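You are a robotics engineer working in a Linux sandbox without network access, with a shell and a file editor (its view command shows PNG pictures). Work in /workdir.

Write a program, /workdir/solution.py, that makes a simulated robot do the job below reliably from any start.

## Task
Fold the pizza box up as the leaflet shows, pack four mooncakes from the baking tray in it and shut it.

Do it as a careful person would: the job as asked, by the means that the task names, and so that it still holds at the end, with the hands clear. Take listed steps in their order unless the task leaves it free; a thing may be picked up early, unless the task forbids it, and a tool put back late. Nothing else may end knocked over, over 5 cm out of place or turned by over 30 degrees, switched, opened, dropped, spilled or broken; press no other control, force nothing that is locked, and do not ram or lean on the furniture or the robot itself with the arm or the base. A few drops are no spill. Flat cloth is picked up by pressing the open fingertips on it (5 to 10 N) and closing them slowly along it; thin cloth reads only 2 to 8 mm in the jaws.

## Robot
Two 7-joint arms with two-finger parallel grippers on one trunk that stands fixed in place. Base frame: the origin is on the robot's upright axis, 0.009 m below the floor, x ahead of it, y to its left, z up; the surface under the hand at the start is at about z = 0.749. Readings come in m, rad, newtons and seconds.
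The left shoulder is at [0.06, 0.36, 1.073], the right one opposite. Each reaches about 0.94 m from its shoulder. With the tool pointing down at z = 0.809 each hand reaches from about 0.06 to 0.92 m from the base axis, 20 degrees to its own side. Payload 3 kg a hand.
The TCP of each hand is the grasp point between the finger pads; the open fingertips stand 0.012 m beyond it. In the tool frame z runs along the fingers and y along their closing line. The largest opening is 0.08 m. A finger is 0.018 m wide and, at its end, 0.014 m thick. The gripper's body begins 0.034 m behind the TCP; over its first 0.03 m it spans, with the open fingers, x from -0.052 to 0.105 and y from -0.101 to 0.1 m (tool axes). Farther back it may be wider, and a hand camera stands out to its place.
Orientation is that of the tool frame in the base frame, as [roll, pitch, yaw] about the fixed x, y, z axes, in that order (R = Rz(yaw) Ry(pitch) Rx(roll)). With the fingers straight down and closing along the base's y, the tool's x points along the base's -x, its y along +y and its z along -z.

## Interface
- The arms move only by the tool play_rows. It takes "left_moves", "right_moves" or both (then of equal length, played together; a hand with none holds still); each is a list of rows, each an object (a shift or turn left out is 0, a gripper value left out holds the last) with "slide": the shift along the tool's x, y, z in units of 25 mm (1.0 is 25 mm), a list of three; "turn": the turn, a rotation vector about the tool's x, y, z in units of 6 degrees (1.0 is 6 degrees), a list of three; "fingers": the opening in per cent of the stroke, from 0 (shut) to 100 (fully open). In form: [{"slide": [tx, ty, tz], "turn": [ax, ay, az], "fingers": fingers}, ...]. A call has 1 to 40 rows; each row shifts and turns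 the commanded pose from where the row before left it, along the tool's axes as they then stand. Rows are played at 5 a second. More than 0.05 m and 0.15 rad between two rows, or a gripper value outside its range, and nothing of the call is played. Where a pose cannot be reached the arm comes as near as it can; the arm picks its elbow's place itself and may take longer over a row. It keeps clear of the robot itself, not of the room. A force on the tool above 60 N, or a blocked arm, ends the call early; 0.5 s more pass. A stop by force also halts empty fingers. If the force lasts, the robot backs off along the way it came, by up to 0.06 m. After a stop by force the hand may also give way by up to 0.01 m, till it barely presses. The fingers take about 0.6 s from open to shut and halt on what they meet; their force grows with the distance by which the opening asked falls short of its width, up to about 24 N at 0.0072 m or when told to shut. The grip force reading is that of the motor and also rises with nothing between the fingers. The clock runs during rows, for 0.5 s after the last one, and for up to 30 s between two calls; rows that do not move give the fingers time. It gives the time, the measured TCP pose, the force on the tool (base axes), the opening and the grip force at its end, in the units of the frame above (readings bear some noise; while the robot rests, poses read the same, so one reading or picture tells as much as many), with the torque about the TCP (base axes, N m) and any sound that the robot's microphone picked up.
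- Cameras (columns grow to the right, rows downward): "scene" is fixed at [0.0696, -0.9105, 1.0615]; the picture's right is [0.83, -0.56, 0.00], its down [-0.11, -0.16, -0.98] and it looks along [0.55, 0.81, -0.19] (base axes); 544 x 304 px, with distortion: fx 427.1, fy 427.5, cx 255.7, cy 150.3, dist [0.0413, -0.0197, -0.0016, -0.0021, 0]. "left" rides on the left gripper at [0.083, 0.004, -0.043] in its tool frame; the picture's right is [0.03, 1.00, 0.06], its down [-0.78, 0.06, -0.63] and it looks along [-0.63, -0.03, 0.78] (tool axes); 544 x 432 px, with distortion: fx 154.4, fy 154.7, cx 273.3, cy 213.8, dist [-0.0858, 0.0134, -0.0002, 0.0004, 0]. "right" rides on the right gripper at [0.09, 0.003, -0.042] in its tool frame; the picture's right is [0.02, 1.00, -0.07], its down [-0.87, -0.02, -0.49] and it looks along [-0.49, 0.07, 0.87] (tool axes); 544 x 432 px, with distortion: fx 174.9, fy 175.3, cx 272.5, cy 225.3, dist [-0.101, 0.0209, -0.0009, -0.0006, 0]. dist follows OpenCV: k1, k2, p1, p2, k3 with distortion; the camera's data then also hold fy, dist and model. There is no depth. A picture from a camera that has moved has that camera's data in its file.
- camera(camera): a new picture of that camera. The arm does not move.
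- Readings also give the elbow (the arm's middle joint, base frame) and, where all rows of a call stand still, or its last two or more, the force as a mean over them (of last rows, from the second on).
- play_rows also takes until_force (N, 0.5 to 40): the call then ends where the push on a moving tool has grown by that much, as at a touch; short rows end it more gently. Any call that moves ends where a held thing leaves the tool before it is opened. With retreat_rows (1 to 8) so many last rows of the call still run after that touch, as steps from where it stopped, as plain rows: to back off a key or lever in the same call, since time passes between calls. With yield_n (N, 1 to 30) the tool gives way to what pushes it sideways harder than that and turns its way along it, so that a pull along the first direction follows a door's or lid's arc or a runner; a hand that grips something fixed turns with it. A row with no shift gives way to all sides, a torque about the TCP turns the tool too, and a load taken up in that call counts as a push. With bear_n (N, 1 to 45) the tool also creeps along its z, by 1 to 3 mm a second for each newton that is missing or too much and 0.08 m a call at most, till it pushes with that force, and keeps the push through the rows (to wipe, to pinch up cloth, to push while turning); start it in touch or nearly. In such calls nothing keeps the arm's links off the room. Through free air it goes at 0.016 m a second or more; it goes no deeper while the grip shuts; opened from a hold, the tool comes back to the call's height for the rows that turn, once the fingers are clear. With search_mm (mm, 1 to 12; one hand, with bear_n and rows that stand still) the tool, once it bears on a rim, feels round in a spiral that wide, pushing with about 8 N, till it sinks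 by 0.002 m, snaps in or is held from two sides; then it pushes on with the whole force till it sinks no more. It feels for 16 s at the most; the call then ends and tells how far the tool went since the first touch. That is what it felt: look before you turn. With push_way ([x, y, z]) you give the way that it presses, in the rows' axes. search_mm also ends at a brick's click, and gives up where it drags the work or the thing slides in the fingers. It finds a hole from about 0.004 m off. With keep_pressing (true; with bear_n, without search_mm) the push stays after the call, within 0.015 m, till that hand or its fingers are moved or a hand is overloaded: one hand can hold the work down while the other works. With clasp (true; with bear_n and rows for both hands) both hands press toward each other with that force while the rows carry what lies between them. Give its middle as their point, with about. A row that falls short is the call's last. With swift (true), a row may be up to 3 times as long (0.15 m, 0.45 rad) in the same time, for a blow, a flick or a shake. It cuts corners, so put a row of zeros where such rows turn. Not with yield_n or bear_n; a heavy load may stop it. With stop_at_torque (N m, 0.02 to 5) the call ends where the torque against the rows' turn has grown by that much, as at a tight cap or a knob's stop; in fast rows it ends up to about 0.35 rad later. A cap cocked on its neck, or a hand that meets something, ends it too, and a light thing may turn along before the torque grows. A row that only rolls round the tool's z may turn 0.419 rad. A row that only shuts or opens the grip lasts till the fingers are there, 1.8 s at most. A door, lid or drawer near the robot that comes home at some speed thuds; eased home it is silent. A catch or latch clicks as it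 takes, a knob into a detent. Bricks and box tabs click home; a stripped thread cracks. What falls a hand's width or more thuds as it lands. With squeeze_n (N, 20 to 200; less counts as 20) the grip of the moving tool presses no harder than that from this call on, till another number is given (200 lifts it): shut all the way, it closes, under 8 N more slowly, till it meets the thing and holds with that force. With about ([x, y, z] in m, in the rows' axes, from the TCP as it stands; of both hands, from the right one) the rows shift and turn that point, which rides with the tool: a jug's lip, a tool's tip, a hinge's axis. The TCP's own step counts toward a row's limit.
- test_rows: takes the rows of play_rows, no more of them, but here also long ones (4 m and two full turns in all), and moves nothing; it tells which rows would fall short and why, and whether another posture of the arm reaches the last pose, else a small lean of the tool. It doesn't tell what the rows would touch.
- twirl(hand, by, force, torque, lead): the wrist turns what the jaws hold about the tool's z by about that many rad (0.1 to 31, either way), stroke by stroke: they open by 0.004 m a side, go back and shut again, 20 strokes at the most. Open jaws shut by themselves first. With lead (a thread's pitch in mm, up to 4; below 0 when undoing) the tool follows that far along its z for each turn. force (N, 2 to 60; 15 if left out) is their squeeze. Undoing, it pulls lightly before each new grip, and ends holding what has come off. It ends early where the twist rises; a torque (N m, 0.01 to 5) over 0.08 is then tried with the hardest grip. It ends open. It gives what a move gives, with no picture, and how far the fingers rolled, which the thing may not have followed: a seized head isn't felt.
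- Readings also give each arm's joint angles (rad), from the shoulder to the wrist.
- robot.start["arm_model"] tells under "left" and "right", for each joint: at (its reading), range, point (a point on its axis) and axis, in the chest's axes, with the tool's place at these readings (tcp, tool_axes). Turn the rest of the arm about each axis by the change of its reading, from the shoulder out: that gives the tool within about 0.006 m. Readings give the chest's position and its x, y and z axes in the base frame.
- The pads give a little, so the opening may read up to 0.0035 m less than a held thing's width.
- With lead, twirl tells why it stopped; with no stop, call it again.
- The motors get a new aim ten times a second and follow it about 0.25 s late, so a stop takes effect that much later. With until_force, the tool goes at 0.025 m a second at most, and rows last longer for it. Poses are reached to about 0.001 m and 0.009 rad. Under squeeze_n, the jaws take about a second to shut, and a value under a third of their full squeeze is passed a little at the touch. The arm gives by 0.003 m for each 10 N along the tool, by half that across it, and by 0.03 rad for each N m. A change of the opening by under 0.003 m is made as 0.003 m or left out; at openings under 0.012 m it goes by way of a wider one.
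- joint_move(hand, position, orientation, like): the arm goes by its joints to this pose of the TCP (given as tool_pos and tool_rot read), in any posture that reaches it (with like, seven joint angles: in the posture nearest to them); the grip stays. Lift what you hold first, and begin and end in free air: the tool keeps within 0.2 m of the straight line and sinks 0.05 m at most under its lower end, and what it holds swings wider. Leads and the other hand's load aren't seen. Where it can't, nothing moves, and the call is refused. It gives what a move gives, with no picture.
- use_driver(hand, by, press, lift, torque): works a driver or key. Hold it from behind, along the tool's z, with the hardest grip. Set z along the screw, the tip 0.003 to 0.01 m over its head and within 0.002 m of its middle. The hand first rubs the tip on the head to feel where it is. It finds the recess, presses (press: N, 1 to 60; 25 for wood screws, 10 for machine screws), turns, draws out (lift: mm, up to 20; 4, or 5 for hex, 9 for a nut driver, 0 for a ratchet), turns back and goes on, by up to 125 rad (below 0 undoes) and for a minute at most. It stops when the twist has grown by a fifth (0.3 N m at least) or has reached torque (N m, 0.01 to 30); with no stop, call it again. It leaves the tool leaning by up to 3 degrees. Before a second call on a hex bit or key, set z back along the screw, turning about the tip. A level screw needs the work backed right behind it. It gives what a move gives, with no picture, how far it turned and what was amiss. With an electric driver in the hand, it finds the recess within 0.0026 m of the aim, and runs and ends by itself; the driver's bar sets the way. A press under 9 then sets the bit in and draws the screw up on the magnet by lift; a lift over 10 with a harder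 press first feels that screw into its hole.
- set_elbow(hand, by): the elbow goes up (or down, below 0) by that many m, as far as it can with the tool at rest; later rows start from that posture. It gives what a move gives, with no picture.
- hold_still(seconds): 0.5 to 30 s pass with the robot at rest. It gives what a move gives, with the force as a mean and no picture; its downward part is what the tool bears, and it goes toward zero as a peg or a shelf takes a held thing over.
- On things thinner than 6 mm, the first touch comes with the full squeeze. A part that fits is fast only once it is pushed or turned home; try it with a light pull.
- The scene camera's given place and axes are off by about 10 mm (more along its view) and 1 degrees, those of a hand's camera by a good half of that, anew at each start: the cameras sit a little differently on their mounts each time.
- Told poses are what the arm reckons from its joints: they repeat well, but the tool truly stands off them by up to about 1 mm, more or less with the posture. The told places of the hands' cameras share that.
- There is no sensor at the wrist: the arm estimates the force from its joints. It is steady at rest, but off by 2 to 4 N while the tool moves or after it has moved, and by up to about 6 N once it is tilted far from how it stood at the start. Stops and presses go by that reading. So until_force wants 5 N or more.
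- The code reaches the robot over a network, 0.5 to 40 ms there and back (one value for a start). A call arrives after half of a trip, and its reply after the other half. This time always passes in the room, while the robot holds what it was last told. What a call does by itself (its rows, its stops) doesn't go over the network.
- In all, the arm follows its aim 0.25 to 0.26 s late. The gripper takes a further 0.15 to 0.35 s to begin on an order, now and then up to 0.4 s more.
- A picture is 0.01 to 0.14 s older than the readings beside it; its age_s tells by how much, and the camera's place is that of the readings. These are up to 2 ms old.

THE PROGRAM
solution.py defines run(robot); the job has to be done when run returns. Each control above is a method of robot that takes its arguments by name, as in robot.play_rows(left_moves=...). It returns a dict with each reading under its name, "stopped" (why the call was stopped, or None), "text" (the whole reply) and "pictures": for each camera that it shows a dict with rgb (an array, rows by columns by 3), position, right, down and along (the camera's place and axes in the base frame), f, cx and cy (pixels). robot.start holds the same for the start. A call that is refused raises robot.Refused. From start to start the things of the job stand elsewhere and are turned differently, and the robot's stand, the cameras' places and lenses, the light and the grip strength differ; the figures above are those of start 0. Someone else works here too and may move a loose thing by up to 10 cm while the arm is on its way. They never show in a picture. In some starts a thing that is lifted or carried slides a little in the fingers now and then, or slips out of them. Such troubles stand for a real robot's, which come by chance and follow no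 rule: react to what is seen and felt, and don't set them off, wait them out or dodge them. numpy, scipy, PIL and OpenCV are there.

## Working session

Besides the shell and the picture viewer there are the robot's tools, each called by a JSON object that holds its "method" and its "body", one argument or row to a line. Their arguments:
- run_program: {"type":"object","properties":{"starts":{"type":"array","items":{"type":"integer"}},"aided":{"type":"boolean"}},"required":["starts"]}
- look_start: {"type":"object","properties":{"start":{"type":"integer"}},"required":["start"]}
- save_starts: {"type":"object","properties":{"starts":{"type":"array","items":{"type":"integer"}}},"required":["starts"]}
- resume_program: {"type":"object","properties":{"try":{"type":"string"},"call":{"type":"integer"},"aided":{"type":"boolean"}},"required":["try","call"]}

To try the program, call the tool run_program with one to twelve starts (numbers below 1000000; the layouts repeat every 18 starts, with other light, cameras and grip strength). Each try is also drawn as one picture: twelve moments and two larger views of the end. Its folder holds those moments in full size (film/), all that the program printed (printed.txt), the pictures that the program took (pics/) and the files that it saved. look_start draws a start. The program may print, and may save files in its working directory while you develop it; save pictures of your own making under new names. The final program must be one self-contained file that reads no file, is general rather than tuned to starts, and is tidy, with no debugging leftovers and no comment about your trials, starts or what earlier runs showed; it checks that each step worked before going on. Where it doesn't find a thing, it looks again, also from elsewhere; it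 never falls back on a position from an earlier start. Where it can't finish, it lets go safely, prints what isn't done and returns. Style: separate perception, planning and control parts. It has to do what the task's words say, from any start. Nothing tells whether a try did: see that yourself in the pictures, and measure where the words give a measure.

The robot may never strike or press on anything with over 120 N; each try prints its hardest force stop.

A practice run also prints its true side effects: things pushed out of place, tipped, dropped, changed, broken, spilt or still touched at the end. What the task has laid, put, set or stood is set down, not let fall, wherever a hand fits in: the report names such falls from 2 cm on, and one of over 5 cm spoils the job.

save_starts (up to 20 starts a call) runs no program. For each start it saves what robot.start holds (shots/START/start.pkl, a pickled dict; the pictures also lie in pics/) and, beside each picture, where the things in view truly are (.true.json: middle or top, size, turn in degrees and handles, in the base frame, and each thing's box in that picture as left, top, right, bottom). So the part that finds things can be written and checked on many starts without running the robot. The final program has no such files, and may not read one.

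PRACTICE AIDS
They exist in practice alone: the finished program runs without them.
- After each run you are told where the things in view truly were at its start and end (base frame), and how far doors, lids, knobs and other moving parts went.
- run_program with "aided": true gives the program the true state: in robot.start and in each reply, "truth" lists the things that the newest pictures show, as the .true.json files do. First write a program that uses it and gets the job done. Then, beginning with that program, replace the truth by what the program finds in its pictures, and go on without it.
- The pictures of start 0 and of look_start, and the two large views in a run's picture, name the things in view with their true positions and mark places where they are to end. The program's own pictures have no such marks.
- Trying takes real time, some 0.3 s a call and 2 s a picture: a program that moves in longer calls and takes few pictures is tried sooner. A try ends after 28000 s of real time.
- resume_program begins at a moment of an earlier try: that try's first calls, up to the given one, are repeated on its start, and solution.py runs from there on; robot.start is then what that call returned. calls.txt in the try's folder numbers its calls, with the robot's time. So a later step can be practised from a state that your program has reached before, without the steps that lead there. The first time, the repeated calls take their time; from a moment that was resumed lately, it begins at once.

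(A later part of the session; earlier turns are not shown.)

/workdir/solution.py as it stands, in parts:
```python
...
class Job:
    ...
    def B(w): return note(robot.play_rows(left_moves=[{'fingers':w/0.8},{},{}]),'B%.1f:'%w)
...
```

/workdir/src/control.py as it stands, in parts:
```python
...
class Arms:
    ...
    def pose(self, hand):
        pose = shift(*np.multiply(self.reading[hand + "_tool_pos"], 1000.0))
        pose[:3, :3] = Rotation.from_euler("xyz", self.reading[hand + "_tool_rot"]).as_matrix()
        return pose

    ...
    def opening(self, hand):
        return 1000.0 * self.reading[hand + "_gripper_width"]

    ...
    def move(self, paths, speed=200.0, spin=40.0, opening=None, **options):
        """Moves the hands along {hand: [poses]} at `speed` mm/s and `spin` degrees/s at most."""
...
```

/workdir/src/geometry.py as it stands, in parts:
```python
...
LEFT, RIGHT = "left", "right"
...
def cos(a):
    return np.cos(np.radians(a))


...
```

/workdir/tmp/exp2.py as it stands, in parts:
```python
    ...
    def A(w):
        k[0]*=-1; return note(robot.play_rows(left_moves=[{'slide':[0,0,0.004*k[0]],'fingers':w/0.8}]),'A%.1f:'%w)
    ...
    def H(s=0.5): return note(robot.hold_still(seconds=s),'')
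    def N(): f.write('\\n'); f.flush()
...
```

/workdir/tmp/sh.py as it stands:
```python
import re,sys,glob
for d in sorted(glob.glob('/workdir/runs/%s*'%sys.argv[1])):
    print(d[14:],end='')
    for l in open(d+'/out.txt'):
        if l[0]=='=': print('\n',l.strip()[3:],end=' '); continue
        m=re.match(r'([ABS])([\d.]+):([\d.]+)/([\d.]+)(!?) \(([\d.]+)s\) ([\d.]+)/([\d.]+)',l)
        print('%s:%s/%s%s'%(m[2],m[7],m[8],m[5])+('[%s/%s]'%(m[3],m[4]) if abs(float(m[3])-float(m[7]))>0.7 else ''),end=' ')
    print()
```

{"method": "run_program", "body": {
  "starts": [33,5,4],
  "aided": true
}}

```text
start 33: the program ran to its end; ended at 254 s after 191 calls; force stops 0; side effects: mooncake broken; mooncake broken; mooncake broken; mooncake broken; picture: runs/082_start33/film.png
truly, at the start (base frame, m): pizza box middle [0.459, -0.28, 0.74], turned 167.0 degrees; mooncake middle [0.383, 0.006, 0.754], turned 45.0 degrees; pizza box inside top [0.458, -0.281, 0.742], turned 167.0 degrees; mooncake middle [0.483, 0.022, 0.754], turned -43.0 degrees; mooncake middle [0.364, 0.099, 0.754], turned 12.0 degrees; mooncake middle [0.438, 0.097, 0.754], turned 51.0 degrees; baking tray middle [0.426, 0.062, 0.745], turned 100.0 degrees; pizza box left side middle [0.562, -0.304, 0.74], turned to 0.0 degrees (shut 90.0, open 0.0); pizza box back wall middle [0.433, -0.387, 0.74], turned to -0.0 degrees (shut 90.0, open 0.0); pizza box front wall middle [0.484, -0.172, 0.74], turned to -0.0 degrees (shut 90.0, open 0.0); pizza box right side middle [0.356, -0.255, 0.74], turned to 0.0 degrees (shut 90.0, open 0.0); pizza box left back ear middle [0.536, -0.411, 0.74], turned to 0.0 degrees (shut 90.0, open 0.0); pizza box wall top middle [0.49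, -0.145, 0.74], turned to -0.0 degrees (shut 90.0, open 0.0); pizza box left front ear middle [0.587, -0.194, 0.74], turned to -0.0 degrees (shut 90.0, open 0.0); pizza box right back ear middle [0.331, -0.363, 0.74], turned to 0.0 degrees (shut 90.0, open 0.0); pizza box right front ear middle [0.382, -0.146, 0.74], turned to -0.0 degrees (shut 90.0, open 0.0)
truly, at the end (base frame, m): pizza box middle [0.459, -0.28, 0.74], turned 167.0 degrees; mooncake middle [0.382, 0.006, 0.754], turned 43.0 degrees; pizza box inside top [0.458, -0.281, 0.742], turned 167.0 degrees; mooncake middle [0.483, 0.022, 0.754], turned -42.0 degrees; mooncake middle [0.362, 0.1, 0.754], turned 7.0 degrees; mooncake middle [0.438, 0.097, 0.754], turned 51.0 degrees; baking tray middle [0.426, 0.062, 0.745], turned 100.0 degrees; pizza box inner wall middle [0.496, -0.119, 0.74], turned to 0.0 degrees (shut 90.0, open 0.0); pizza box wall top middle [0.49, -0.145, 0.74], turned to -0.0 degrees (shut 90.0, open 0.0); pizza box right front ear middle [0.382, -0.146, 0.74], turned to -0.0 degrees (shut 90.0, open 0.0); pizza box front wall middle [0.484, -0.172, 0.74], turned to -0.0 degrees (shut 90.0, open 0.0); pizza box left lid wing middle [0.502, -0.515, 0.74], turned to 0.0 degrees (shut 90.0, open 0.0); pizza box lid middle [0.409, -0.49, 0.74], turned to 0.0 degrees (shut 90.0, open 0.0); pizza box lid flap middle [0.386, -0.588, 0.74], turned to 0.0 degrees (shut 90.0, open 0.0); pizza box left front ear middle [0.587, -0.194, 0.74], turned to -0.0 degrees (shut 90.0, open 0.0); pizza box left back ear middle [0.536, -0.411, 0.74], turned to 0.0 degrees (shut 90.0, open 0.0)
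truly, parts that move: pizza box left side turns from 90 (shut) to 0 (open) degrees: 0 at the start, 0 to 0 on the way, 0 at the end; pizza box back wall turns from 90 (shut) to 0 (open) degrees: -0 at the start, -0 to -0 on the way, -0 at the end; pizza box front wall turns from 90 (shut) to 0 (open) degrees: -0 at the start, -0 to -0 on the way, -0 at the end; pizza box right side turns from 90 (shut) to 0 (open) degrees: 0 at the start, 0 to 0 on the way, 0 at the end; pizza box left back ear turns from 90 (shut) to 0 (open) degrees: 0 at the start, 0 to 0 on the way, 0 at the end; pizza box wall top turns from 90 (shut) to 0 (open) degrees: -0 at the start, -0 to -0 on the way, -0 at the end; pizza box left front ear turns from 90 (shut) to 0 (open) degrees: -0 at the start, -0 to -0 on the way, -0 at the end; pizza box right back ear turns from 90 (shut) to 0 (open) degrees: 0 at the start, 0 to 0 on the way, 0 at the end

start 5: the program ran to its end; ended at 665 s after 505 calls; force stops 0; side effects: none; picture: runs/082_start5/film.png
truly, at the start (base frame, m): pizza box middle [0.557, 0.0, 0.749], turned -179.0 degrees; mooncake middle [0.578, 0.317, 0.763], turned -34.0 degrees; pizza box inside top [0.557, -0.002, 0.75], turned -179.0 degrees; mooncake middle [0.553, 0.43, 0.763], turned 82.0 degrees; mooncake middle [0.515, 0.331, 0.763], turned -74.0 degrees; mooncake middle [0.651, 0.357, 0.763], turned 170.0 degrees; pizza box right side middle [0.451, -0.002, 0.749], turned to 0.0 degrees (shut 90.0, open 0.0); pizza box right back ear middle [0.453, -0.112, 0.749], turned to 0.0 degrees (shut 90.0, open 0.0); pizza box right front ear middle [0.449, 0.11, 0.749], turned to -0.0 degrees (shut 90.0, open 0.0); baking tray middle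 [0.58, 0.363, 0.753], turned -120.0 degrees; pizza box back wall middle [0.559, -0.111, 0.749], turned to -0.0 degrees (shut 90.0, open 0.0); pizza box front wall middle [0.554, 0.111, 0.749], turned to -0.0 degrees (shut 90.0, open 0.0); pizza box wall top middle [0.554, 0.138, 0.749], turned to -0.0 degrees (shut 90.0, open 0.0); pizza box left side middle [0.662, 0.002, 0.749], turned to 0.0 degrees (shut 90.0, open 0.0); pizza box inner wall middle [0.553, 0.165, 0.749], turned to 0.0 degrees (shut 90.0, open 0.0); pizza box left back ear middle [0.664, -0.108, 0.749], turned to 0.0 degrees (shut 90.0, open 0.0)
truly, at the end (base frame, m): pizza box middle [0.557, 0.0, 0.749], turned -179.0 degrees; mooncake middle [0.579, 0.317, 0.763], turned -34.0 degrees; pizza box inside top [0.557, -0.002, 0.75], turned -179.0 degrees; mooncake middle [0.553, 0.431, 0.763], turned 82.0 degrees; mooncake middle [0.516, 0.331, 0.763], turned -73.0 degrees; mooncake middle [0.651, 0.358, 0.763], turned 169.0 degrees; baking tray middle [0.579, 0.363, 0.753], turned -120.0 degrees; pizza box inner wall middle [0.553, 0.165, 0.749], turned to 0.0 degrees (shut 90.0, open 0.0); pizza box wall top middle [0.554, 0.138, 0.749], turned to -0.0 degrees (shut 90.0, open 0.0); pizza box left front ear middle [0.66, 0.115, 0.749], turned to -0.0 degrees (shut 90.0, open 0.0); pizza box front wall middle [0.554, 0.111, 0.749], turned to -0.0 degrees (shut 90.0, open 0.0); pizza box right front ear middle [0.449, 0.11, 0.749], turned to -0.0 degrees (shut 90.0, open 0.0); pizza box left side middle [0.662, 0.002, 0.749], turned to 0.0 degrees (shut 90.0, open 0.0); pizza box lid flap middle [0.563, -0.317, 0.749], turned to 0.0 degrees (shut 90.0, open 0.0); box leaflet middle [0.971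, 0.099, 0.88], turned -98.0 degrees; pizza box right side middle [0.451, -0.002, 0.749], turned to 0.0 degrees (shut 90.0, open 0.0)
truly, parts that move: pizza box right side turns from 90 (shut) to 0 (open) degrees: 0 at the start, 0 to 0 on the way, 0 at the end; pizza box right back ear turns from 90 (shut) to 0 (open) degrees: 0 at the start, 0 to 0 on the way, 0 at the end; pizza box right front ear turns from 90 (shut) to 0 (open) degrees: -0 at the start, -0 to -0 on the way, -0 at the end; pizza box back wall turns from 90 (shut) to 0 (open) degrees: -0 at the start, -0 to -0 on the way, -0 at the end; pizza box front wall turns from 90 (shut) to 0 (open) degrees: -0 at the start, -0 to -0 on the way, -0 at the end; pizza box wall top turns from 90 (shut) to 0 (open) degrees: -0 at the start, -0 to -0 on the way, -0 at the end; pizza box left side turns from 90 (shut) to 0 (open) degrees: 0 at the start, 0 to 0 on the way, 0 at the end; pizza box inner wall turns from 90 (shut) to 0 (open) degrees: 0 at the start, 0 to 0 on the way, 0 at the end

start 4: the program ran to its end; ended at 535 s after 415 calls; force stops 0; side effects: mooncake broken; picture: runs/082_start4/film.png
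truly, at the start (base frame, m): pizza box middle [0.556, -0.194, 0.734], turned 116.0 degrees; mooncake middle [0.559, 0.111, 0.748], turned -72.0 degrees; pizza box inside top [0.555, -0.195, 0.736], turned 116.0 degrees; mooncake middle [0.64, 0.153, 0.748], turned -3.0 degrees; mooncake middle [0.58, 0.169, 0.748], turned -127.0 degrees; mooncake middle [0.645, 0.086, 0.748], turned -27.0 degrees; baking tray middle [0.611, 0.132, 0.739], turned -15.0 degrees; pizza box front wall middle [0.656, -0.146, 0.734], turned to -0.0 degrees (shut 90.0, open 0.0); box leaflet middle [0.837, -0.278, 0.866], turned -100.0 degrees; pizza box wall top middle [0.681, -0.135, 0.734], turned to 0.0 degrees (shut 90.0, open 0.0); pizza box left front ear middle [0.703, -0.241, 0.734], turned to -0.0 degrees (shut 90.0, open 0.0); pizza box left side middle [0.602, -0.29, 0.734], turned to -0.0 degrees (shut 90.0, open 0.0); pizza box inner wall middle [0.705, -0.123, 0.734], turned to 0.0 degrees (shut 90.0, open 0.0); pizza box right front ear middle [0.612, -0.05, 0.734], turned to 0.0 degrees (shut 90.0, open 0.0); pizza box right side middle [0.51, -0.099, 0.734], turned to 0.0 degrees (shut 90.0, open 0.0); pizza box back wall middle [0.456, -0.242, 0.734], turned to 0.0 degrees (shut 90.0, open 0.0)
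truly, at the end (base frame, m): pizza box middle [0.556, -0.194, 0.734], turned 116.0 degrees; mooncake middle [0.56, 0.11, 0.748], turned -76.0 degrees; pizza box inside top [0.555, -0.195, 0.736], turned 116.0 degrees; mooncake middle [0.641, 0.153, 0.748], turned -2.0 degrees; mooncake middle [0.581, 0.17, 0.748], turned -123.0 degrees; mooncake middle [0.647, 0.085, 0.748], turned -30.0 degrees; baking tray middle [0.612, 0.132, 0.739], turned -15.0 degrees; pizza box right front ear middle [0.612, -0.05, 0.734], turned to 0.0 degrees (shut 90.0, open 0.0); pizza box inner wall middle [0.705, -0.123, 0.734], turned to 0.0 degrees (shut 90.0, open 0.0); pizza box wall top middle [0.681, -0.135, 0.734], turned to 0.0 degrees (shut 90.0, open 0.0); pizza box right side middle [0.51, -0.099, 0.734], turned to 0.0 degrees (shut 90.0, open 0.0); pizza box front wall middle [0.656, -0.146, 0.734], turned to -0.0 degrees (shut 90.0, open 0.0); pizza box right back ear middle [0.411, -0.147, 0.734], turned to 0.0 degrees (shut 90.0, open 0.0); pizza box left front ear middle [0.703, -0.241, 0.734], turned to -0.0 degrees (shut 90.0, open 0.0); pizza box left lid wing middle [0.399, -0.375, 0.734], turned to 0.0 degrees (shut 90.0, open 0.0); pizza box left back ear middle [0.502, -0.337, 0.734], turned to 0.0 degrees (shut 90.0, open 0.0)
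truly, parts that move: pizza box front wall turns from 90 (shut) to 0 (open) degrees: -0 at the start, -0 to -0 on the way, -0 at the end; pizza box wall top turns from 90 (shut) to 0 (open) degrees: 0 at the start, 0 to 0 on the way, 0 at the end; pizza box left front ear turns from 90 (shut) to 0 (open) degrees: -0 at the start, -0 to -0 on the way, -0 at the end; pizza box left side turns from 90 (shut) to 0 (open) degrees: -0 at the start, -0 to -0 on the way, -0 at the end; pizza box inner wall turns from 90 (shut) to 0 (open) degrees: 0 at the start, 0 to 0 on the way, 0 at the end; pizza box right front ear turns from 90 (shut) to 0 (open) degrees: 0 at the start, 0 to 0 on the way, 0 at the end; pizza box right side turns from 90 (shut) to 0 (open) degrees: 0 at the start, 0 to 0 on the way, 0 at the end; pizza box back wall turns from 90 (shut) to 0 (open) degrees: 0 at the start, 0 to 0 on the way, 0 at the end
```

```bash
cd /workdir && python3 tmp/sh.py 082 | sed 's/:[0-9.]*\//:/g'
```

```text
082_start33
 cake 0 D45 44.3:1.0 43.6:1.2! 43.0:1.7 42.6:2.3 42.3:2.7 43.9:1.0 43.2:2.0! 41.9:2.6 41.6:4.7! 43.2:1.5 42.5:1.4 41.9:2.1! 42.0:2.1 40.6:0.1![34.6/11.9] 40.3:0.0 39.2:0.1 38.3:0.1 
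 cake 1 D45 45.2:0.0 44.3:0.1 43.6:0.5! 43.0:1.4 41.5:2.6 41.3:0.0![35.5/11.5] 40.3:0.1 40.2:0.0 39.3:0.0 38.3:0.5 
 cake 2 D45 44.3:1.1 43.6:1.2 43.0:3.0! 43.9:1.5! 43.3:1.8 42.6:3.8! 43.2:0.1![38.7/1.8] 42.6:0.0 42.6:0.1 41.6:0.1 40.6:0.8 39.9:1.7 39.6:2.0 38.3:2.3 
 cake 3 D45 44.9:0.5 44.0:2.9 44.0:0.9 43.2:3.2! 43.9:0.9 43.3:2.2! 42.0:4.5 43.3:2.6! 43.0:2.4! 42.2:2.4 42.0:0.1![35.8/11.8] 41.3:0.1 40.3:0.0 39.3:0.2 39.2:0.0 
082_start4
 cake 0 D46 46.1:0.0 45.2:0.4 44.1:1.0 43.4:1.0 42.4:0.0![34.3/7.6] 42.5:0.0 41.2:0.1 40.5:0.0 40.5:0.0 39.5:0.1 
 cake 1 D46 45.4:0.3 44.5:0.3! 44.5:0.5 43.8:1.4! 42.9:1.7! 42.1:3.1 44.8:0.2 43.9:1.1! 43.1:1.3! 42.2:2.5 41.8:3.6 44.5:0.9 43.5:1.2! 42.8:1.6! 42.2:2.9! 44.4:0.1 43.8:1.0! 42.8:1.9 42.1:3.2 44.8:0.4 43.8:1.1! 43.8:0.3! 42.1:2.9 44.5:0.2 43.5:1.4 42.9:1.6 42.2:2.5 41.8:3.4 45.1:0.4 44.4:0.7 43.6:1.1! 42.8:2.1! 42.1:2.6 41.5:3.6 44.2:1.0! 43.5:1.5! 43.5:1.3! 42.8:2.4! 42.2:2.6 40.8:3.6 
 cake 2 D46 45.4:1.2 45.4:1.2 43.8:1.4! 43.9:0.9! 43.1:1.7! 42.5:2.6! 41.9:3.1 44.4:0.8 44.4:1.1 42.8:1.3! 42.2:2.9 44.8:1.2 43.8:1.0 43.1:1.4! 42.5:2.5! 41.8:3.5 44.5:1.2 43.5:1.1! 43.8:1.6! 42.1:2.7 44.4:1.3 43.8:1.4! 43.8:1.2 42.2:2.5! 41.5:3.5 45.1:1.1 44.2:1.1 43.5:1.4! 42.8:1.7! 42.1:2.3 41.4:2.8 45.1:1.0 44.2:1.1 43.5:1.1! 42.5:1.7 41.8:2.4 41.5:3.1 44.8:1.3 44.2:1.1 43.5:1.1! 
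 cake 3 D46 45.5:0.6 44.8:1.0 43.8:1.7 43.2:0.9! 42.5:2.8! 44.8:0.9 44.1:0.2 43.1:1.3! 42.4:2.8 44.9:0.6 44.1:1.2 43.1:1.8! 42.5:2.1! 41.8:3.1 44.5:0.9 43.5:1.4 42.9:1.7! 42.1:2.8 44.5:1.7 43.5:1.7 42.8:1.7 42.1:2.7 44.5:1.3 43.8:1.4 43.1:1.2! 42.2:2.4 41.8:3.4 45.1:0.4 44.2:0.3 43.4:1.5 42.5:2.1 42.1:2.7! 44.4:0.1 43.5:0.8 42.9:1.6! 42.1:2.4 41.5:3.7 45.1:0.7 44.2:0.7 43.2:1.5 
082_start5
 cake 0 D51 50.3:0.8 50.4:0.3 49.7:1.0 48.5:0.9 48.1:1.8! 47.4:1.7 46.8:2.0 45.7:3.3 49.8:0.3 49.0:0.5! 48.2:1.3! 47.4:2.4 47.1:2.3 45.8:3.3 50.1:1.0 49.0:0.5 48.5:1.2! 47.4:0.9 47.0:1.7 45.9:3.0 50.0:0.2 49.1:1.2 48.1:1.1 47.4:0.9 47.0:1.6 45.7:3.2 49.7:0.1 48.8:1.1 48.2:1.0! 47.4:1.6 47.0:2.0 45.8:3.2 49.7:0.8 48.9:0.8 48.0:0.9 47.7:1.8! 46.9:2.0 45.7:3.4 49.8:0.3 48.8:1.5 
 cake 1 D51 50.3:0.1 50.3:0.1 49.2:0.6 48.5:0.2 47.8:1.3 47.3:1.3 46.0:2.9 49.8:1.4 49.3:0.5 48.4:1.0! 47.5:2.1 47.0:2.0 45.7:3.3 49.9:1.1 48.8:0.8 48.3:1.4! 47.7:1.5! 47.3:2.3! 45.7:3.1 49.9:0.3 48.9:1.0 48.0:1.1 47.5:1.8 47.0:2.0 45.8:3.5 49.8:0.4 49.0:1.0 48.0:1.0 47.5:1.5 47.3:1.9! 46.6:2.5 45.3:3.9 49.5:0.2 48.7:0.2 47.8:1.5 47.4:1.6 46.8:1.9 46.5:2.1 45.3:3.6 49.7:0.3 
 cake 2 D51 50.9:0.9 49.9:0.8 49.3:1.1! 48.4:1.4 47.9:2.0 47.4:1.7 46.0:3.5 49.3:0.9! 49.5:0.3 47.9:2.3! 47.4:2.0 47.0:2.3 45.9:3.9 50.0:0.1 49.0:0.9 48.3:1.4 47.7:1.4 47.2:2.2 46.0:3.5 49.3:1.0 49.5:0.4 47.9:1.6 47.3:1.9 46.8:2.1 45.8:4.1 49.9:0.5 49.2:0.8! 48.3:1.2 47.7:2.1 46.5:3.0 49.5:0.8 49.5:0.3 47.8:2.0 47.4:1.8 46.8:2.1 45.7:3.9 49.9:0.1 49.0:0.5 48.4:1.4 47.8:1.7 
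 cake 3 D51 50.3:0.3 49.5:1.6 48.9:1.3 48.4:1.5! 47.7:2.0 47.1:1.4 46.7:2.1 45.3:3.4 49.5:1.6 49.0:1.6 48.5:1.5 47.9:1.6 47.3:1.9 46.0:3.0 50.0:0.9 49.4:2.5 48.2:3.0 49.3:2.8 50.0:1.0 49.4:2.3 48.3:2.7 50.1:0.3 49.2:2.7 49.3:2.6 49.3:2.7 50.2:0.6 49.4:2.8 49.3:3.2 50.0:0.4 49.5:3.1 50.0:0.1 49.3:2.5 48.1:2.8 50.0:0.1 49.2:2.9 49.3:3.0 50.0:0.4 49.3:2.8 50.0:0.3 49.4:3.0 
```

```bash
cd /workdir && grep -B1 '!' runs/082_start33/out.txt | grep -v '^--' | head -40; grep -B1 '34.3' runs/082_start4/out.txt; python3 - <<'E'
import re,numpy as np,glob
for s in (33,4,5,0,25,34):
    R=[]
    for f in glob.glob('/workdir/runs/0[78]*_start%d/out.txt'%s):
        for l in open(f):
            m=re.match(r'([AB])([\d.]+):([\d.]+)/([\d.]+)(!?) \(([\d.]+)s\) ([\d.]+)/([\d.]+)!? B([\d.]+):([\d.]+)/\S+ \(([\d.]+)',l)
            if m: R.append([*map(float,m.group(2,7,8,9,10,11))])
    R=np.array(R); u=np.unique(np.r_[R[:,4],R[:,1]]); qs=np.arange(0.2,0.5,0.0002); q=qs[np.argmax([np.cos(2*np.pi*u/q).mean() for q in qs])]
    z=np.exp(2j*np.pi*(R[:,4]-R[:,1])).mean(); c=R[:,2]>1.5
    print(s,len(R),'quantum %.3f'%q,'bias %.2f'%(R[:,4]-R[:,3]).mean(),'step phase %.2f conc %.2f'%(np.angle(z)/2/np.pi,abs(z)),'e vs F',np.polyfit(R[c,2],(R[:,1]-R[:,0])[c],1).round(2),'dur',np.median(R[:,5]))
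E
```

```text
B44.3:44.2/1.4 (16.4s) 44.2/1.0 B54.9:55.4/0.0 (1.6s) 
B43.6:43.8/1.2! (1.3s) 43.8/1.2 B53.8:53.8/0.0 (1.5s) 
B43.9:44.2/0.9 (1.4s) 44.2/1.0 B55.7:56.0/0.1 (1.5s) 
B43.2:42.6/2.5! (1.2s) 42.6/2.0 B54.8:54.7/0.1 (1.3s) 
B41.9:42.6/2.5 (1.5s) 42.6/2.6 B55.2:55.4/0.0 (1.6s) 
B41.6:41.0/4.6! (1.3s) 41.0/4.7 B54.6:55.0/0.1 (1.5s) 
B42.5:42.6/1.4 (1.5s) 42.6/1.4 B55.4:55.7/0.1 (1.6s) 
B41.9:41.6/3.1! (1.2s) 41.9/2.1 B53.0:52.8/0.1 (1.4s) 
B42.0:42.2/2.3 (1.5s) 42.2/2.1 B55.6:55.4/0.0 (1.5s) 
B40.6:34.6/11.9! (1.3s) 40.3/0.1 B53.1:53.1/0.1 (1.5s) 
B44.3:44.5/0.4 (1.5s) 44.5/0.1 B55.9:55.4/0.0 (1.5s) 
B43.6:43.8/1.3! (1.5s) 43.8/0.5 B53.4:53.8/0.1 (1.3s) 
B41.5:42.2/3.5 (1.5s) 42.2/2.6 B53.9:54.1/0.2 (1.5s) 
B41.3:35.5/11.5! (1.4s) 41.3/0.0 B54.3:54.1/0.0 (1.5s) 
B43.6:43.8/0.7 (1.7s) 43.8/1.2 B53.9:53.8/0.0 (1.6s) 
B43.0:42.6/2.6! (1.3s) 42.6/3.0 B55.4:55.7/0.0 (1.3s) 
B43.9:44.2/1.2! (1.6s) 44.2/1.5 B53.3:53.1/0.1 (1.5s) 
B43.3:43.5/1.5 (1.4s) 43.5/1.8 B54.8:54.4/0.1 (1.5s) 
B42.6:42.2/4.3! (1.3s) 42.2/3.8 B55.2:55.0/0.0 (1.5s) 
B43.2:38.7/1.8! (1.3s) 43.5/0.1 B53.6:53.4/0.1 (1.3s) 
B44.0:44.2/1.5 (1.5s) 44.2/0.9 B55.4:55.0/0.1 (1.3s) 
B43.2:42.6/2.6! (1.3s) 42.6/3.2 B54.7:54.7/0.0 (1.3s) 
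B43.9:44.2/0.6 (1.3s) 44.2/0.9 B53.3:53.1/0.0 (1.4s) 
B43.3:42.9/2.7! (1.2s) 42.9/2.2 B54.3:53.8/0.1 (1.3s) 
B42.0:42.2/4.0 (1.5s) 42.2/4.5 B54.4:54.1/0.1 (1.5s) 
B43.3:42.9/3.1! (1.3s) 42.9/2.6 B53.5:53.8/0.0 (1.5s) 
B43.0:42.9/3.0! (1.3s) 42.9/2.4 B55.2:55.0/0.0 (1.6s) 
B42.2:42.9/3.2 (1.3s) 42.9/2.4 B53.3:53.8/0.1 (1.5s) 
B42.0:35.8/11.8! (1.2s) 42.2/0.1 B54.2:54.1/0.0 (1.5s) 
B43.4:43.4/1.2 (1.3s) 43.4/1.0 B54.0:54.2/0.1 (1.3s) 
B42.4:34.3/7.6! (1.0s) 42.3/0.0 B56.4:56.3/0.0 (1.3s) 
33 60 quantum 0.320 bias -0.08 step phase -0.04 conc 0.69 e vs F [-0.22  0.58] dur 1.5
4 130 quantum 0.350 bias -0.04 step phase -0.01 conc 0.62 e vs F [ 0.16 -0.17] dur 1.5
5 195 quantum 0.390 bias -0.00 step phase 0.02 conc 0.47 e vs F [ 0.29 -0.09] dur 1.5
0 75 quantum 0.270 bias 0.07 step phase 0.04 conc 0.82 e vs F [0.22 0.53] dur 1.5
25 78 quantum 0.260 bias 0.08 step phase 0.02 conc 0.93 e vs F [ 0.23 -0.21] dur 1.5
34 540 quantum 0.270 bias -0.01 step phase -0.00 conc 0.77 e vs F [-0.11  1.08] dur 1.5
```

```bash
cd /workdir && python3 tmp/exp2.py <<'E'
rng=np.random.default_rng(j); gap=D-0.5
for i in range(40):
    o=arms.opening(LEFT)
    A(o-round(o-gap)+0.22); w,F=H(); B(D+rng.uniform(8,11)); N()
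    gap=D-1 if F>2.0 else gap-0.7
    if gap<D-6: break
    if np.linalg.norm(arms.pose(LEFT)[:3,3]-pose[:3,3])>1.5: arms.aim[LEFT]=arms.pose(LEFT); arms.move({LEFT:[pose]})
E
```

```text
(no output)
```

{"method": "run_program", "body": {
  "starts": [33,4],
  "aided": true
}}

```text
start 33: the program ran to its end; ended at 258 s after 209 calls; force stops 0; side effects: mooncake broken; mooncake broken; mooncake broken; mooncake broken; picture: runs/083_start33/film.png
truly, at the start (base frame, m): pizza box middle [0.459, -0.28, 0.74], turned 167.0 degrees; mooncake middle [0.383, 0.006, 0.754], turned 45.0 degrees; pizza box inside top [0.458, -0.281, 0.742], turned 167.0 degrees; mooncake middle [0.483, 0.022, 0.754], turned -43.0 degrees; mooncake middle [0.364, 0.099, 0.754], turned 12.0 degrees; mooncake middle [0.438, 0.097, 0.754], turned 51.0 degrees; baking tray middle [0.426, 0.062, 0.745], turned 100.0 degrees; pizza box left side middle [0.562, -0.304, 0.74], turned to 0.0 degrees (shut 90.0, open 0.0); pizza box back wall middle [0.433, -0.387, 0.74], turned to -0.0 degrees (shut 90.0, open 0.0); pizza box front wall middle [0.484, -0.172, 0.74], turned to -0.0 degrees (shut 90.0, open 0.0); pizza box right side middle [0.356, -0.255, 0.74], turned to 0.0 degrees (shut 90.0, open 0.0); pizza box left back ear middle [0.536, -0.411, 0.74], turned to 0.0 degrees (shut 90.0, open 0.0); pizza box wall top middle [0.49, -0.145, 0.74], turned to -0.0 degrees (shut 90.0, open 0.0); pizza box left front ear middle [0.587, -0.194, 0.74], turned to -0.0 degrees (shut 90.0, open 0.0); pizza box right back ear middle [0.331, -0.363, 0.74], turned to 0.0 degrees (shut 90.0, open 0.0); pizza box right front ear middle [0.382, -0.146, 0.74], turned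 to -0.0 degrees (shut 90.0, open 0.0)
truly, at the end (base frame, m): pizza box middle [0.459, -0.28, 0.74], turned 167.0 degrees; mooncake middle [0.383, 0.006, 0.754], turned 44.0 degrees; pizza box inside top [0.458, -0.281, 0.742], turned 167.0 degrees; mooncake middle [0.483, 0.022, 0.754], turned -42.0 degrees; mooncake middle [0.362, 0.1, 0.754], turned 7.0 degrees; mooncake middle [0.438, 0.098, 0.754], turned 51.0 degrees; baking tray middle [0.426, 0.062, 0.745], turned 100.0 degrees; pizza box inner wall middle [0.496, -0.119, 0.74], turned to 0.0 degrees (shut 90.0, open 0.0); pizza box wall top middle [0.49, -0.145, 0.74], turned to -0.0 degrees (shut 90.0, open 0.0); pizza box right front ear middle [0.382, -0.146, 0.74], turned to -0.0 degrees (shut 90.0, open 0.0); pizza box front wall middle [0.484, -0.172, 0.74], turned to -0.0 degrees (shut 90.0, open 0.0); pizza box left lid wing middle [0.502, -0.515, 0.74], turned to 0.0 degrees (shut 90.0, open 0.0); pizza box lid middle [0.409, -0.49, 0.74], turned to 0.0 degrees (shut 90.0, open 0.0); pizza box lid flap middle [0.386, -0.588, 0.74], turned to 0.0 degrees (shut 90.0, open 0.0); pizza box left front ear middle [0.587, -0.194, 0.74], turned to -0.0 degrees (shut 90.0, open 0.0); pizza box left back ear middle [0.536, -0.411, 0.74], turned to 0.0 degrees (shut 90.0, open 0.0)
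truly, parts that move: pizza box left side turns from 90 (shut) to 0 (open) degrees: 0 at the start, 0 to 0 on the way, 0 at the end; pizza box back wall turns from 90 (shut) to 0 (open) degrees: -0 at the start, -0 to -0 on the way, -0 at the end; pizza box front wall turns from 90 (shut) to 0 (open) degrees: -0 at the start, -0 to -0 on the way, -0 at the end; pizza box right side turns from 90 (shut) to 0 (open) degrees: 0 at the start, 0 to 0 on the way, 0 at the end; pizza box left back ear turns from 90 (shut) to 0 (open) degrees: 0 at the start, 0 to 0 on the way, 0 at the end; pizza box wall top turns from 90 (shut) to 0 (open) degrees: -0 at the start, -0 to -0 on the way, -0 at the end; pizza box left front ear turns from 90 (shut) to 0 (open) degrees: -0 at the start, -0 to -0 on the way, -0 at the end; pizza box right back ear turns from 90 (shut) to 0 (open) degrees: 0 at the start, 0 to 0 on the way, 0 at the end

start 4: the program ran to its end; ended at 419 s after 347 calls; force stops 0; side effects: mooncake broken; mooncake broken; picture: runs/083_start4/film.png
truly, at the start (base frame, m): pizza box middle [0.556, -0.194, 0.734], turned 116.0 degrees; mooncake middle [0.559, 0.111, 0.748], turned -72.0 degrees; pizza box inside top [0.555, -0.195, 0.736], turned 116.0 degrees; mooncake middle [0.64, 0.153, 0.748], turned -3.0 degrees; mooncake middle [0.58, 0.169, 0.748], turned -127.0 degrees; mooncake middle [0.645, 0.086, 0.748], turned -27.0 degrees; baking tray middle [0.611, 0.132, 0.739], turned -15.0 degrees; pizza box front wall middle [0.656, -0.146, 0.734], turned to -0.0 degrees (shut 90.0, open 0.0); box leaflet middle [0.837, -0.278, 0.866], turned -100.0 degrees; pizza box wall top middle [0.681, -0.135, 0.734], turned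 to 0.0 degrees (shut 90.0, open 0.0); pizza box left front ear middle [0.703, -0.241, 0.734], turned to -0.0 degrees (shut 90.0, open 0.0); pizza box left side middle [0.602, -0.29, 0.734], turned to -0.0 degrees (shut 90.0, open 0.0); pizza box inner wall middle [0.705, -0.123, 0.734], turned to 0.0 degrees (shut 90.0, open 0.0); pizza box right front ear middle [0.612, -0.05, 0.734], turned to 0.0 degrees (shut 90.0, open 0.0); pizza box right side middle [0.51, -0.099, 0.734], turned to 0.0 degrees (shut 90.0, open 0.0); pizza box back wall middle [0.456, -0.242, 0.734], turned to 0.0 degrees (shut 90.0, open 0.0)
truly, at the end (base frame, m): pizza box middle [0.556, -0.194, 0.734], turned 116.0 degrees; mooncake middle [0.56, 0.109, 0.748], turned -77.0 degrees; pizza box inside top [0.555, -0.195, 0.736], turned 116.0 degrees; mooncake middle [0.641, 0.153, 0.748], turned -2.0 degrees; mooncake middle [0.579, 0.168, 0.748], turned -123.0 degrees; mooncake middle [0.645, 0.086, 0.748], turned -30.0 degrees; baking tray middle [0.612, 0.132, 0.739], turned -15.0 degrees; pizza box right front ear middle [0.612, -0.05, 0.734], turned to 0.0 degrees (shut 90.0, open 0.0); pizza box inner wall middle [0.705, -0.123, 0.734], turned to 0.0 degrees (shut 90.0, open 0.0); pizza box wall top middle [0.681, -0.135, 0.734], turned to 0.0 degrees (shut 90.0, open 0.0); pizza box right side middle [0.51, -0.099, 0.734], turned to 0.0 degrees (shut 90.0, open 0.0); pizza box front wall middle [0.656, -0.146, 0.734], turned to -0.0 degrees (shut 90.0, open 0.0); pizza box right back ear middle [0.411, -0.147, 0.734], turned to 0.0 degrees (shut 90.0, open 0.0); pizza box left front ear middle [0.703, -0.241, 0.734], turned to -0.0 degrees (shut 90.0, open 0.0); pizza box left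 lid wing middle [0.399, -0.375, 0.734], turned to 0.0 degrees (shut 90.0, open 0.0); pizza box left back ear middle [0.502, -0.337, 0.734], turned to 0.0 degrees (shut 90.0, open 0.0)
truly, parts that move: pizza box front wall turns from 90 (shut) to 0 (open) degrees: -0 at the start, -0 to -0 on the way, -0 at the end; pizza box wall top turns from 90 (shut) to 0 (open) degrees: 0 at the start, 0 to 0 on the way, 0 at the end; pizza box left front ear turns from 90 (shut) to 0 (open) degrees: -0 at the start, -0 to -0 on the way, -0 at the end; pizza box left side turns from 90 (shut) to 0 (open) degrees: -0 at the start, -0 to -0 on the way, -0 at the end; pizza box inner wall turns from 90 (shut) to 0 (open) degrees: 0 at the start, 0 to 0 on the way, 0 at the end; pizza box right front ear turns from 90 (shut) to 0 (open) degrees: 0 at the start, 0 to 0 on the way, 0 at the end; pizza box right side turns from 90 (shut) to 0 (open) degrees: 0 at the start, 0 to 0 on the way, 0 at the end; pizza box back wall turns from 90 (shut) to 0 (open) degrees: 0 at the start, 0 to 0 on the way, 0 at the end
```

```bash
cd /workdir && python3 tmp/sh.py 083_start33; python3 tmp/sh.py 083_start4 | sed 's/:[0-9.]*\//:/g'
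```

```text
083_start33
 cake 0 D45 44.3:44.5/0.8 43.6:43.8/0.9 43.0:43.2/0.9 42.6:42.9/1.6 42.3:42.9/2.0 40.9:40.6/0.0![34.9/11.2] 40.9:40.6/0.1 39.9:39.7/0.1 
 cake 1 D45 44.9:44.8/0.6 43.9:44.2/0.9 43.2:43.5/1.7 42.6:42.9/2.3 44.2:44.2/0.2 43.3:43.5/0.1![37.1/10.8] 42.9:42.6/0.2 41.9:41.6/0.0 40.9:40.6/0.0 40.9:40.6/0.1 40.0:39.7/0.4 38.9:39.0/0.8 
 cake 2 D45 45.2:45.1/1.3 44.3:44.5/1.1 43.6:43.8/1.0 42.9:42.6/3.3! 44.0:44.2/0.9 43.2:43.5/1.6 42.6:42.6/3.1! 44.0:43.8/1.2! 43.0:42.6/3.0! 44.0:44.2/1.4 43.2:42.6/2.9! 43.9:44.2/0.8 43.3:43.5/1.5 42.9:43.2/2.0 42.2:42.2/0.1![36.5/12.2] 41.6:41.3/0.0 40.6:40.3/0.0 39.5:39.7/1.1 38.9:39.0/1.6 
 cake 3 D45 44.3:44.5/0.8 43.6:43.8/1.5 43.0:43.5/2.2 44.6:44.5/0.5 43.9:44.2/1.4 42.3:42.9/2.6 44.0:44.2/0.6 43.3:42.9/2.9! 44.0:42.9/2.4 44.2:44.2/0.6 43.3:42.9/2.6! 44.0:44.2/1.5 43.3:42.9/3.0! 43.9:42.9/3.0 43.9:42.9/2.4 44.2:44.2/1.0 43.5:43.8/1.8 43.0:43.2/2.0 41.6:41.3/0.2![35.5/10.8] 41.6:41.3/0.0 40.6:40.3/0.0 39.6:39.4/0.0 39.5:39.4/0.0 
083_start4
 cake 0 D46 46.1:0.0 45.2:0.6 44.1:1.2 43.4:1.3 42.8:1.9! 41.9:2.7 45.5:0.4 44.5:0.0 43.5:0.5 42.8:1.9 42.2:2.7 45.5:0.7 44.8:0.3 43.9:1.2 43.1:1.6! 42.2:3.2 44.8:0.7 44.9:0.9 43.8:1.0 43.1:1.7! 42.5:2.6! 44.8:0.6 44.8:0.5 43.8:0.7 43.2:1.4! 42.5:2.5 44.8:0.5 44.9:0.5 44.2:1.0 43.2:1.7! 42.5:1.9 41.8:3.5 45.5:0.9 44.4:0.6 43.5:1.3! 42.8:1.2! 42.1:2.4 45.5:0.1 44.5:0.3 43.5:1.3 
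 cake 1 D46 45.8:0.1 44.8:0.6 43.9:1.4! 43.1:1.5 42.6:2.4! 44.8:0.3 44.1:1.0! 44.2:1.1! 43.1:1.6 42.5:2.6 45.1:0.2 44.2:0.7! 44.2:1.1! 43.5:1.5! 42.5:2.7 45.1:0.4 44.1:0.6! 43.4:1.4! 43.5:0.8! 42.8:2.2! 45.1:0.8 44.2:1.0 43.5:1.6! 43.5:1.0! 41.9:3.3 45.2:0.8 44.5:0.9 43.5:0.6 42.8:1.7 42.1:2.6 45.5:1.0 44.8:0.3 43.8:1.2! 43.2:2.3! 45.5:1.0 44.5:1.2 43.5:2.3! 44.8:1.0 44.8:0.4 44.1:1.0! 
 cake 2 D46 46.1:0.0 45.1:0.1 44.5:0.9 43.5:0.6! 42.8:1.6 42.2:2.7 45.5:0.0 44.4:0.1 43.4:0.1 43.1:0.0 42.2:0.1 41.2:0.1 41.4:0.1 40.1:0.0 
 cake 3 D46 46.2:0.1 45.4:0.2 44.5:1.0 43.5:1.7! 42.8:2.2! 45.1:1.2 44.1:0.6 44.1:0.1 43.1:0.1 42.8:0.1 42.1:0.1 41.1:0.1 39.8:0.1 
```

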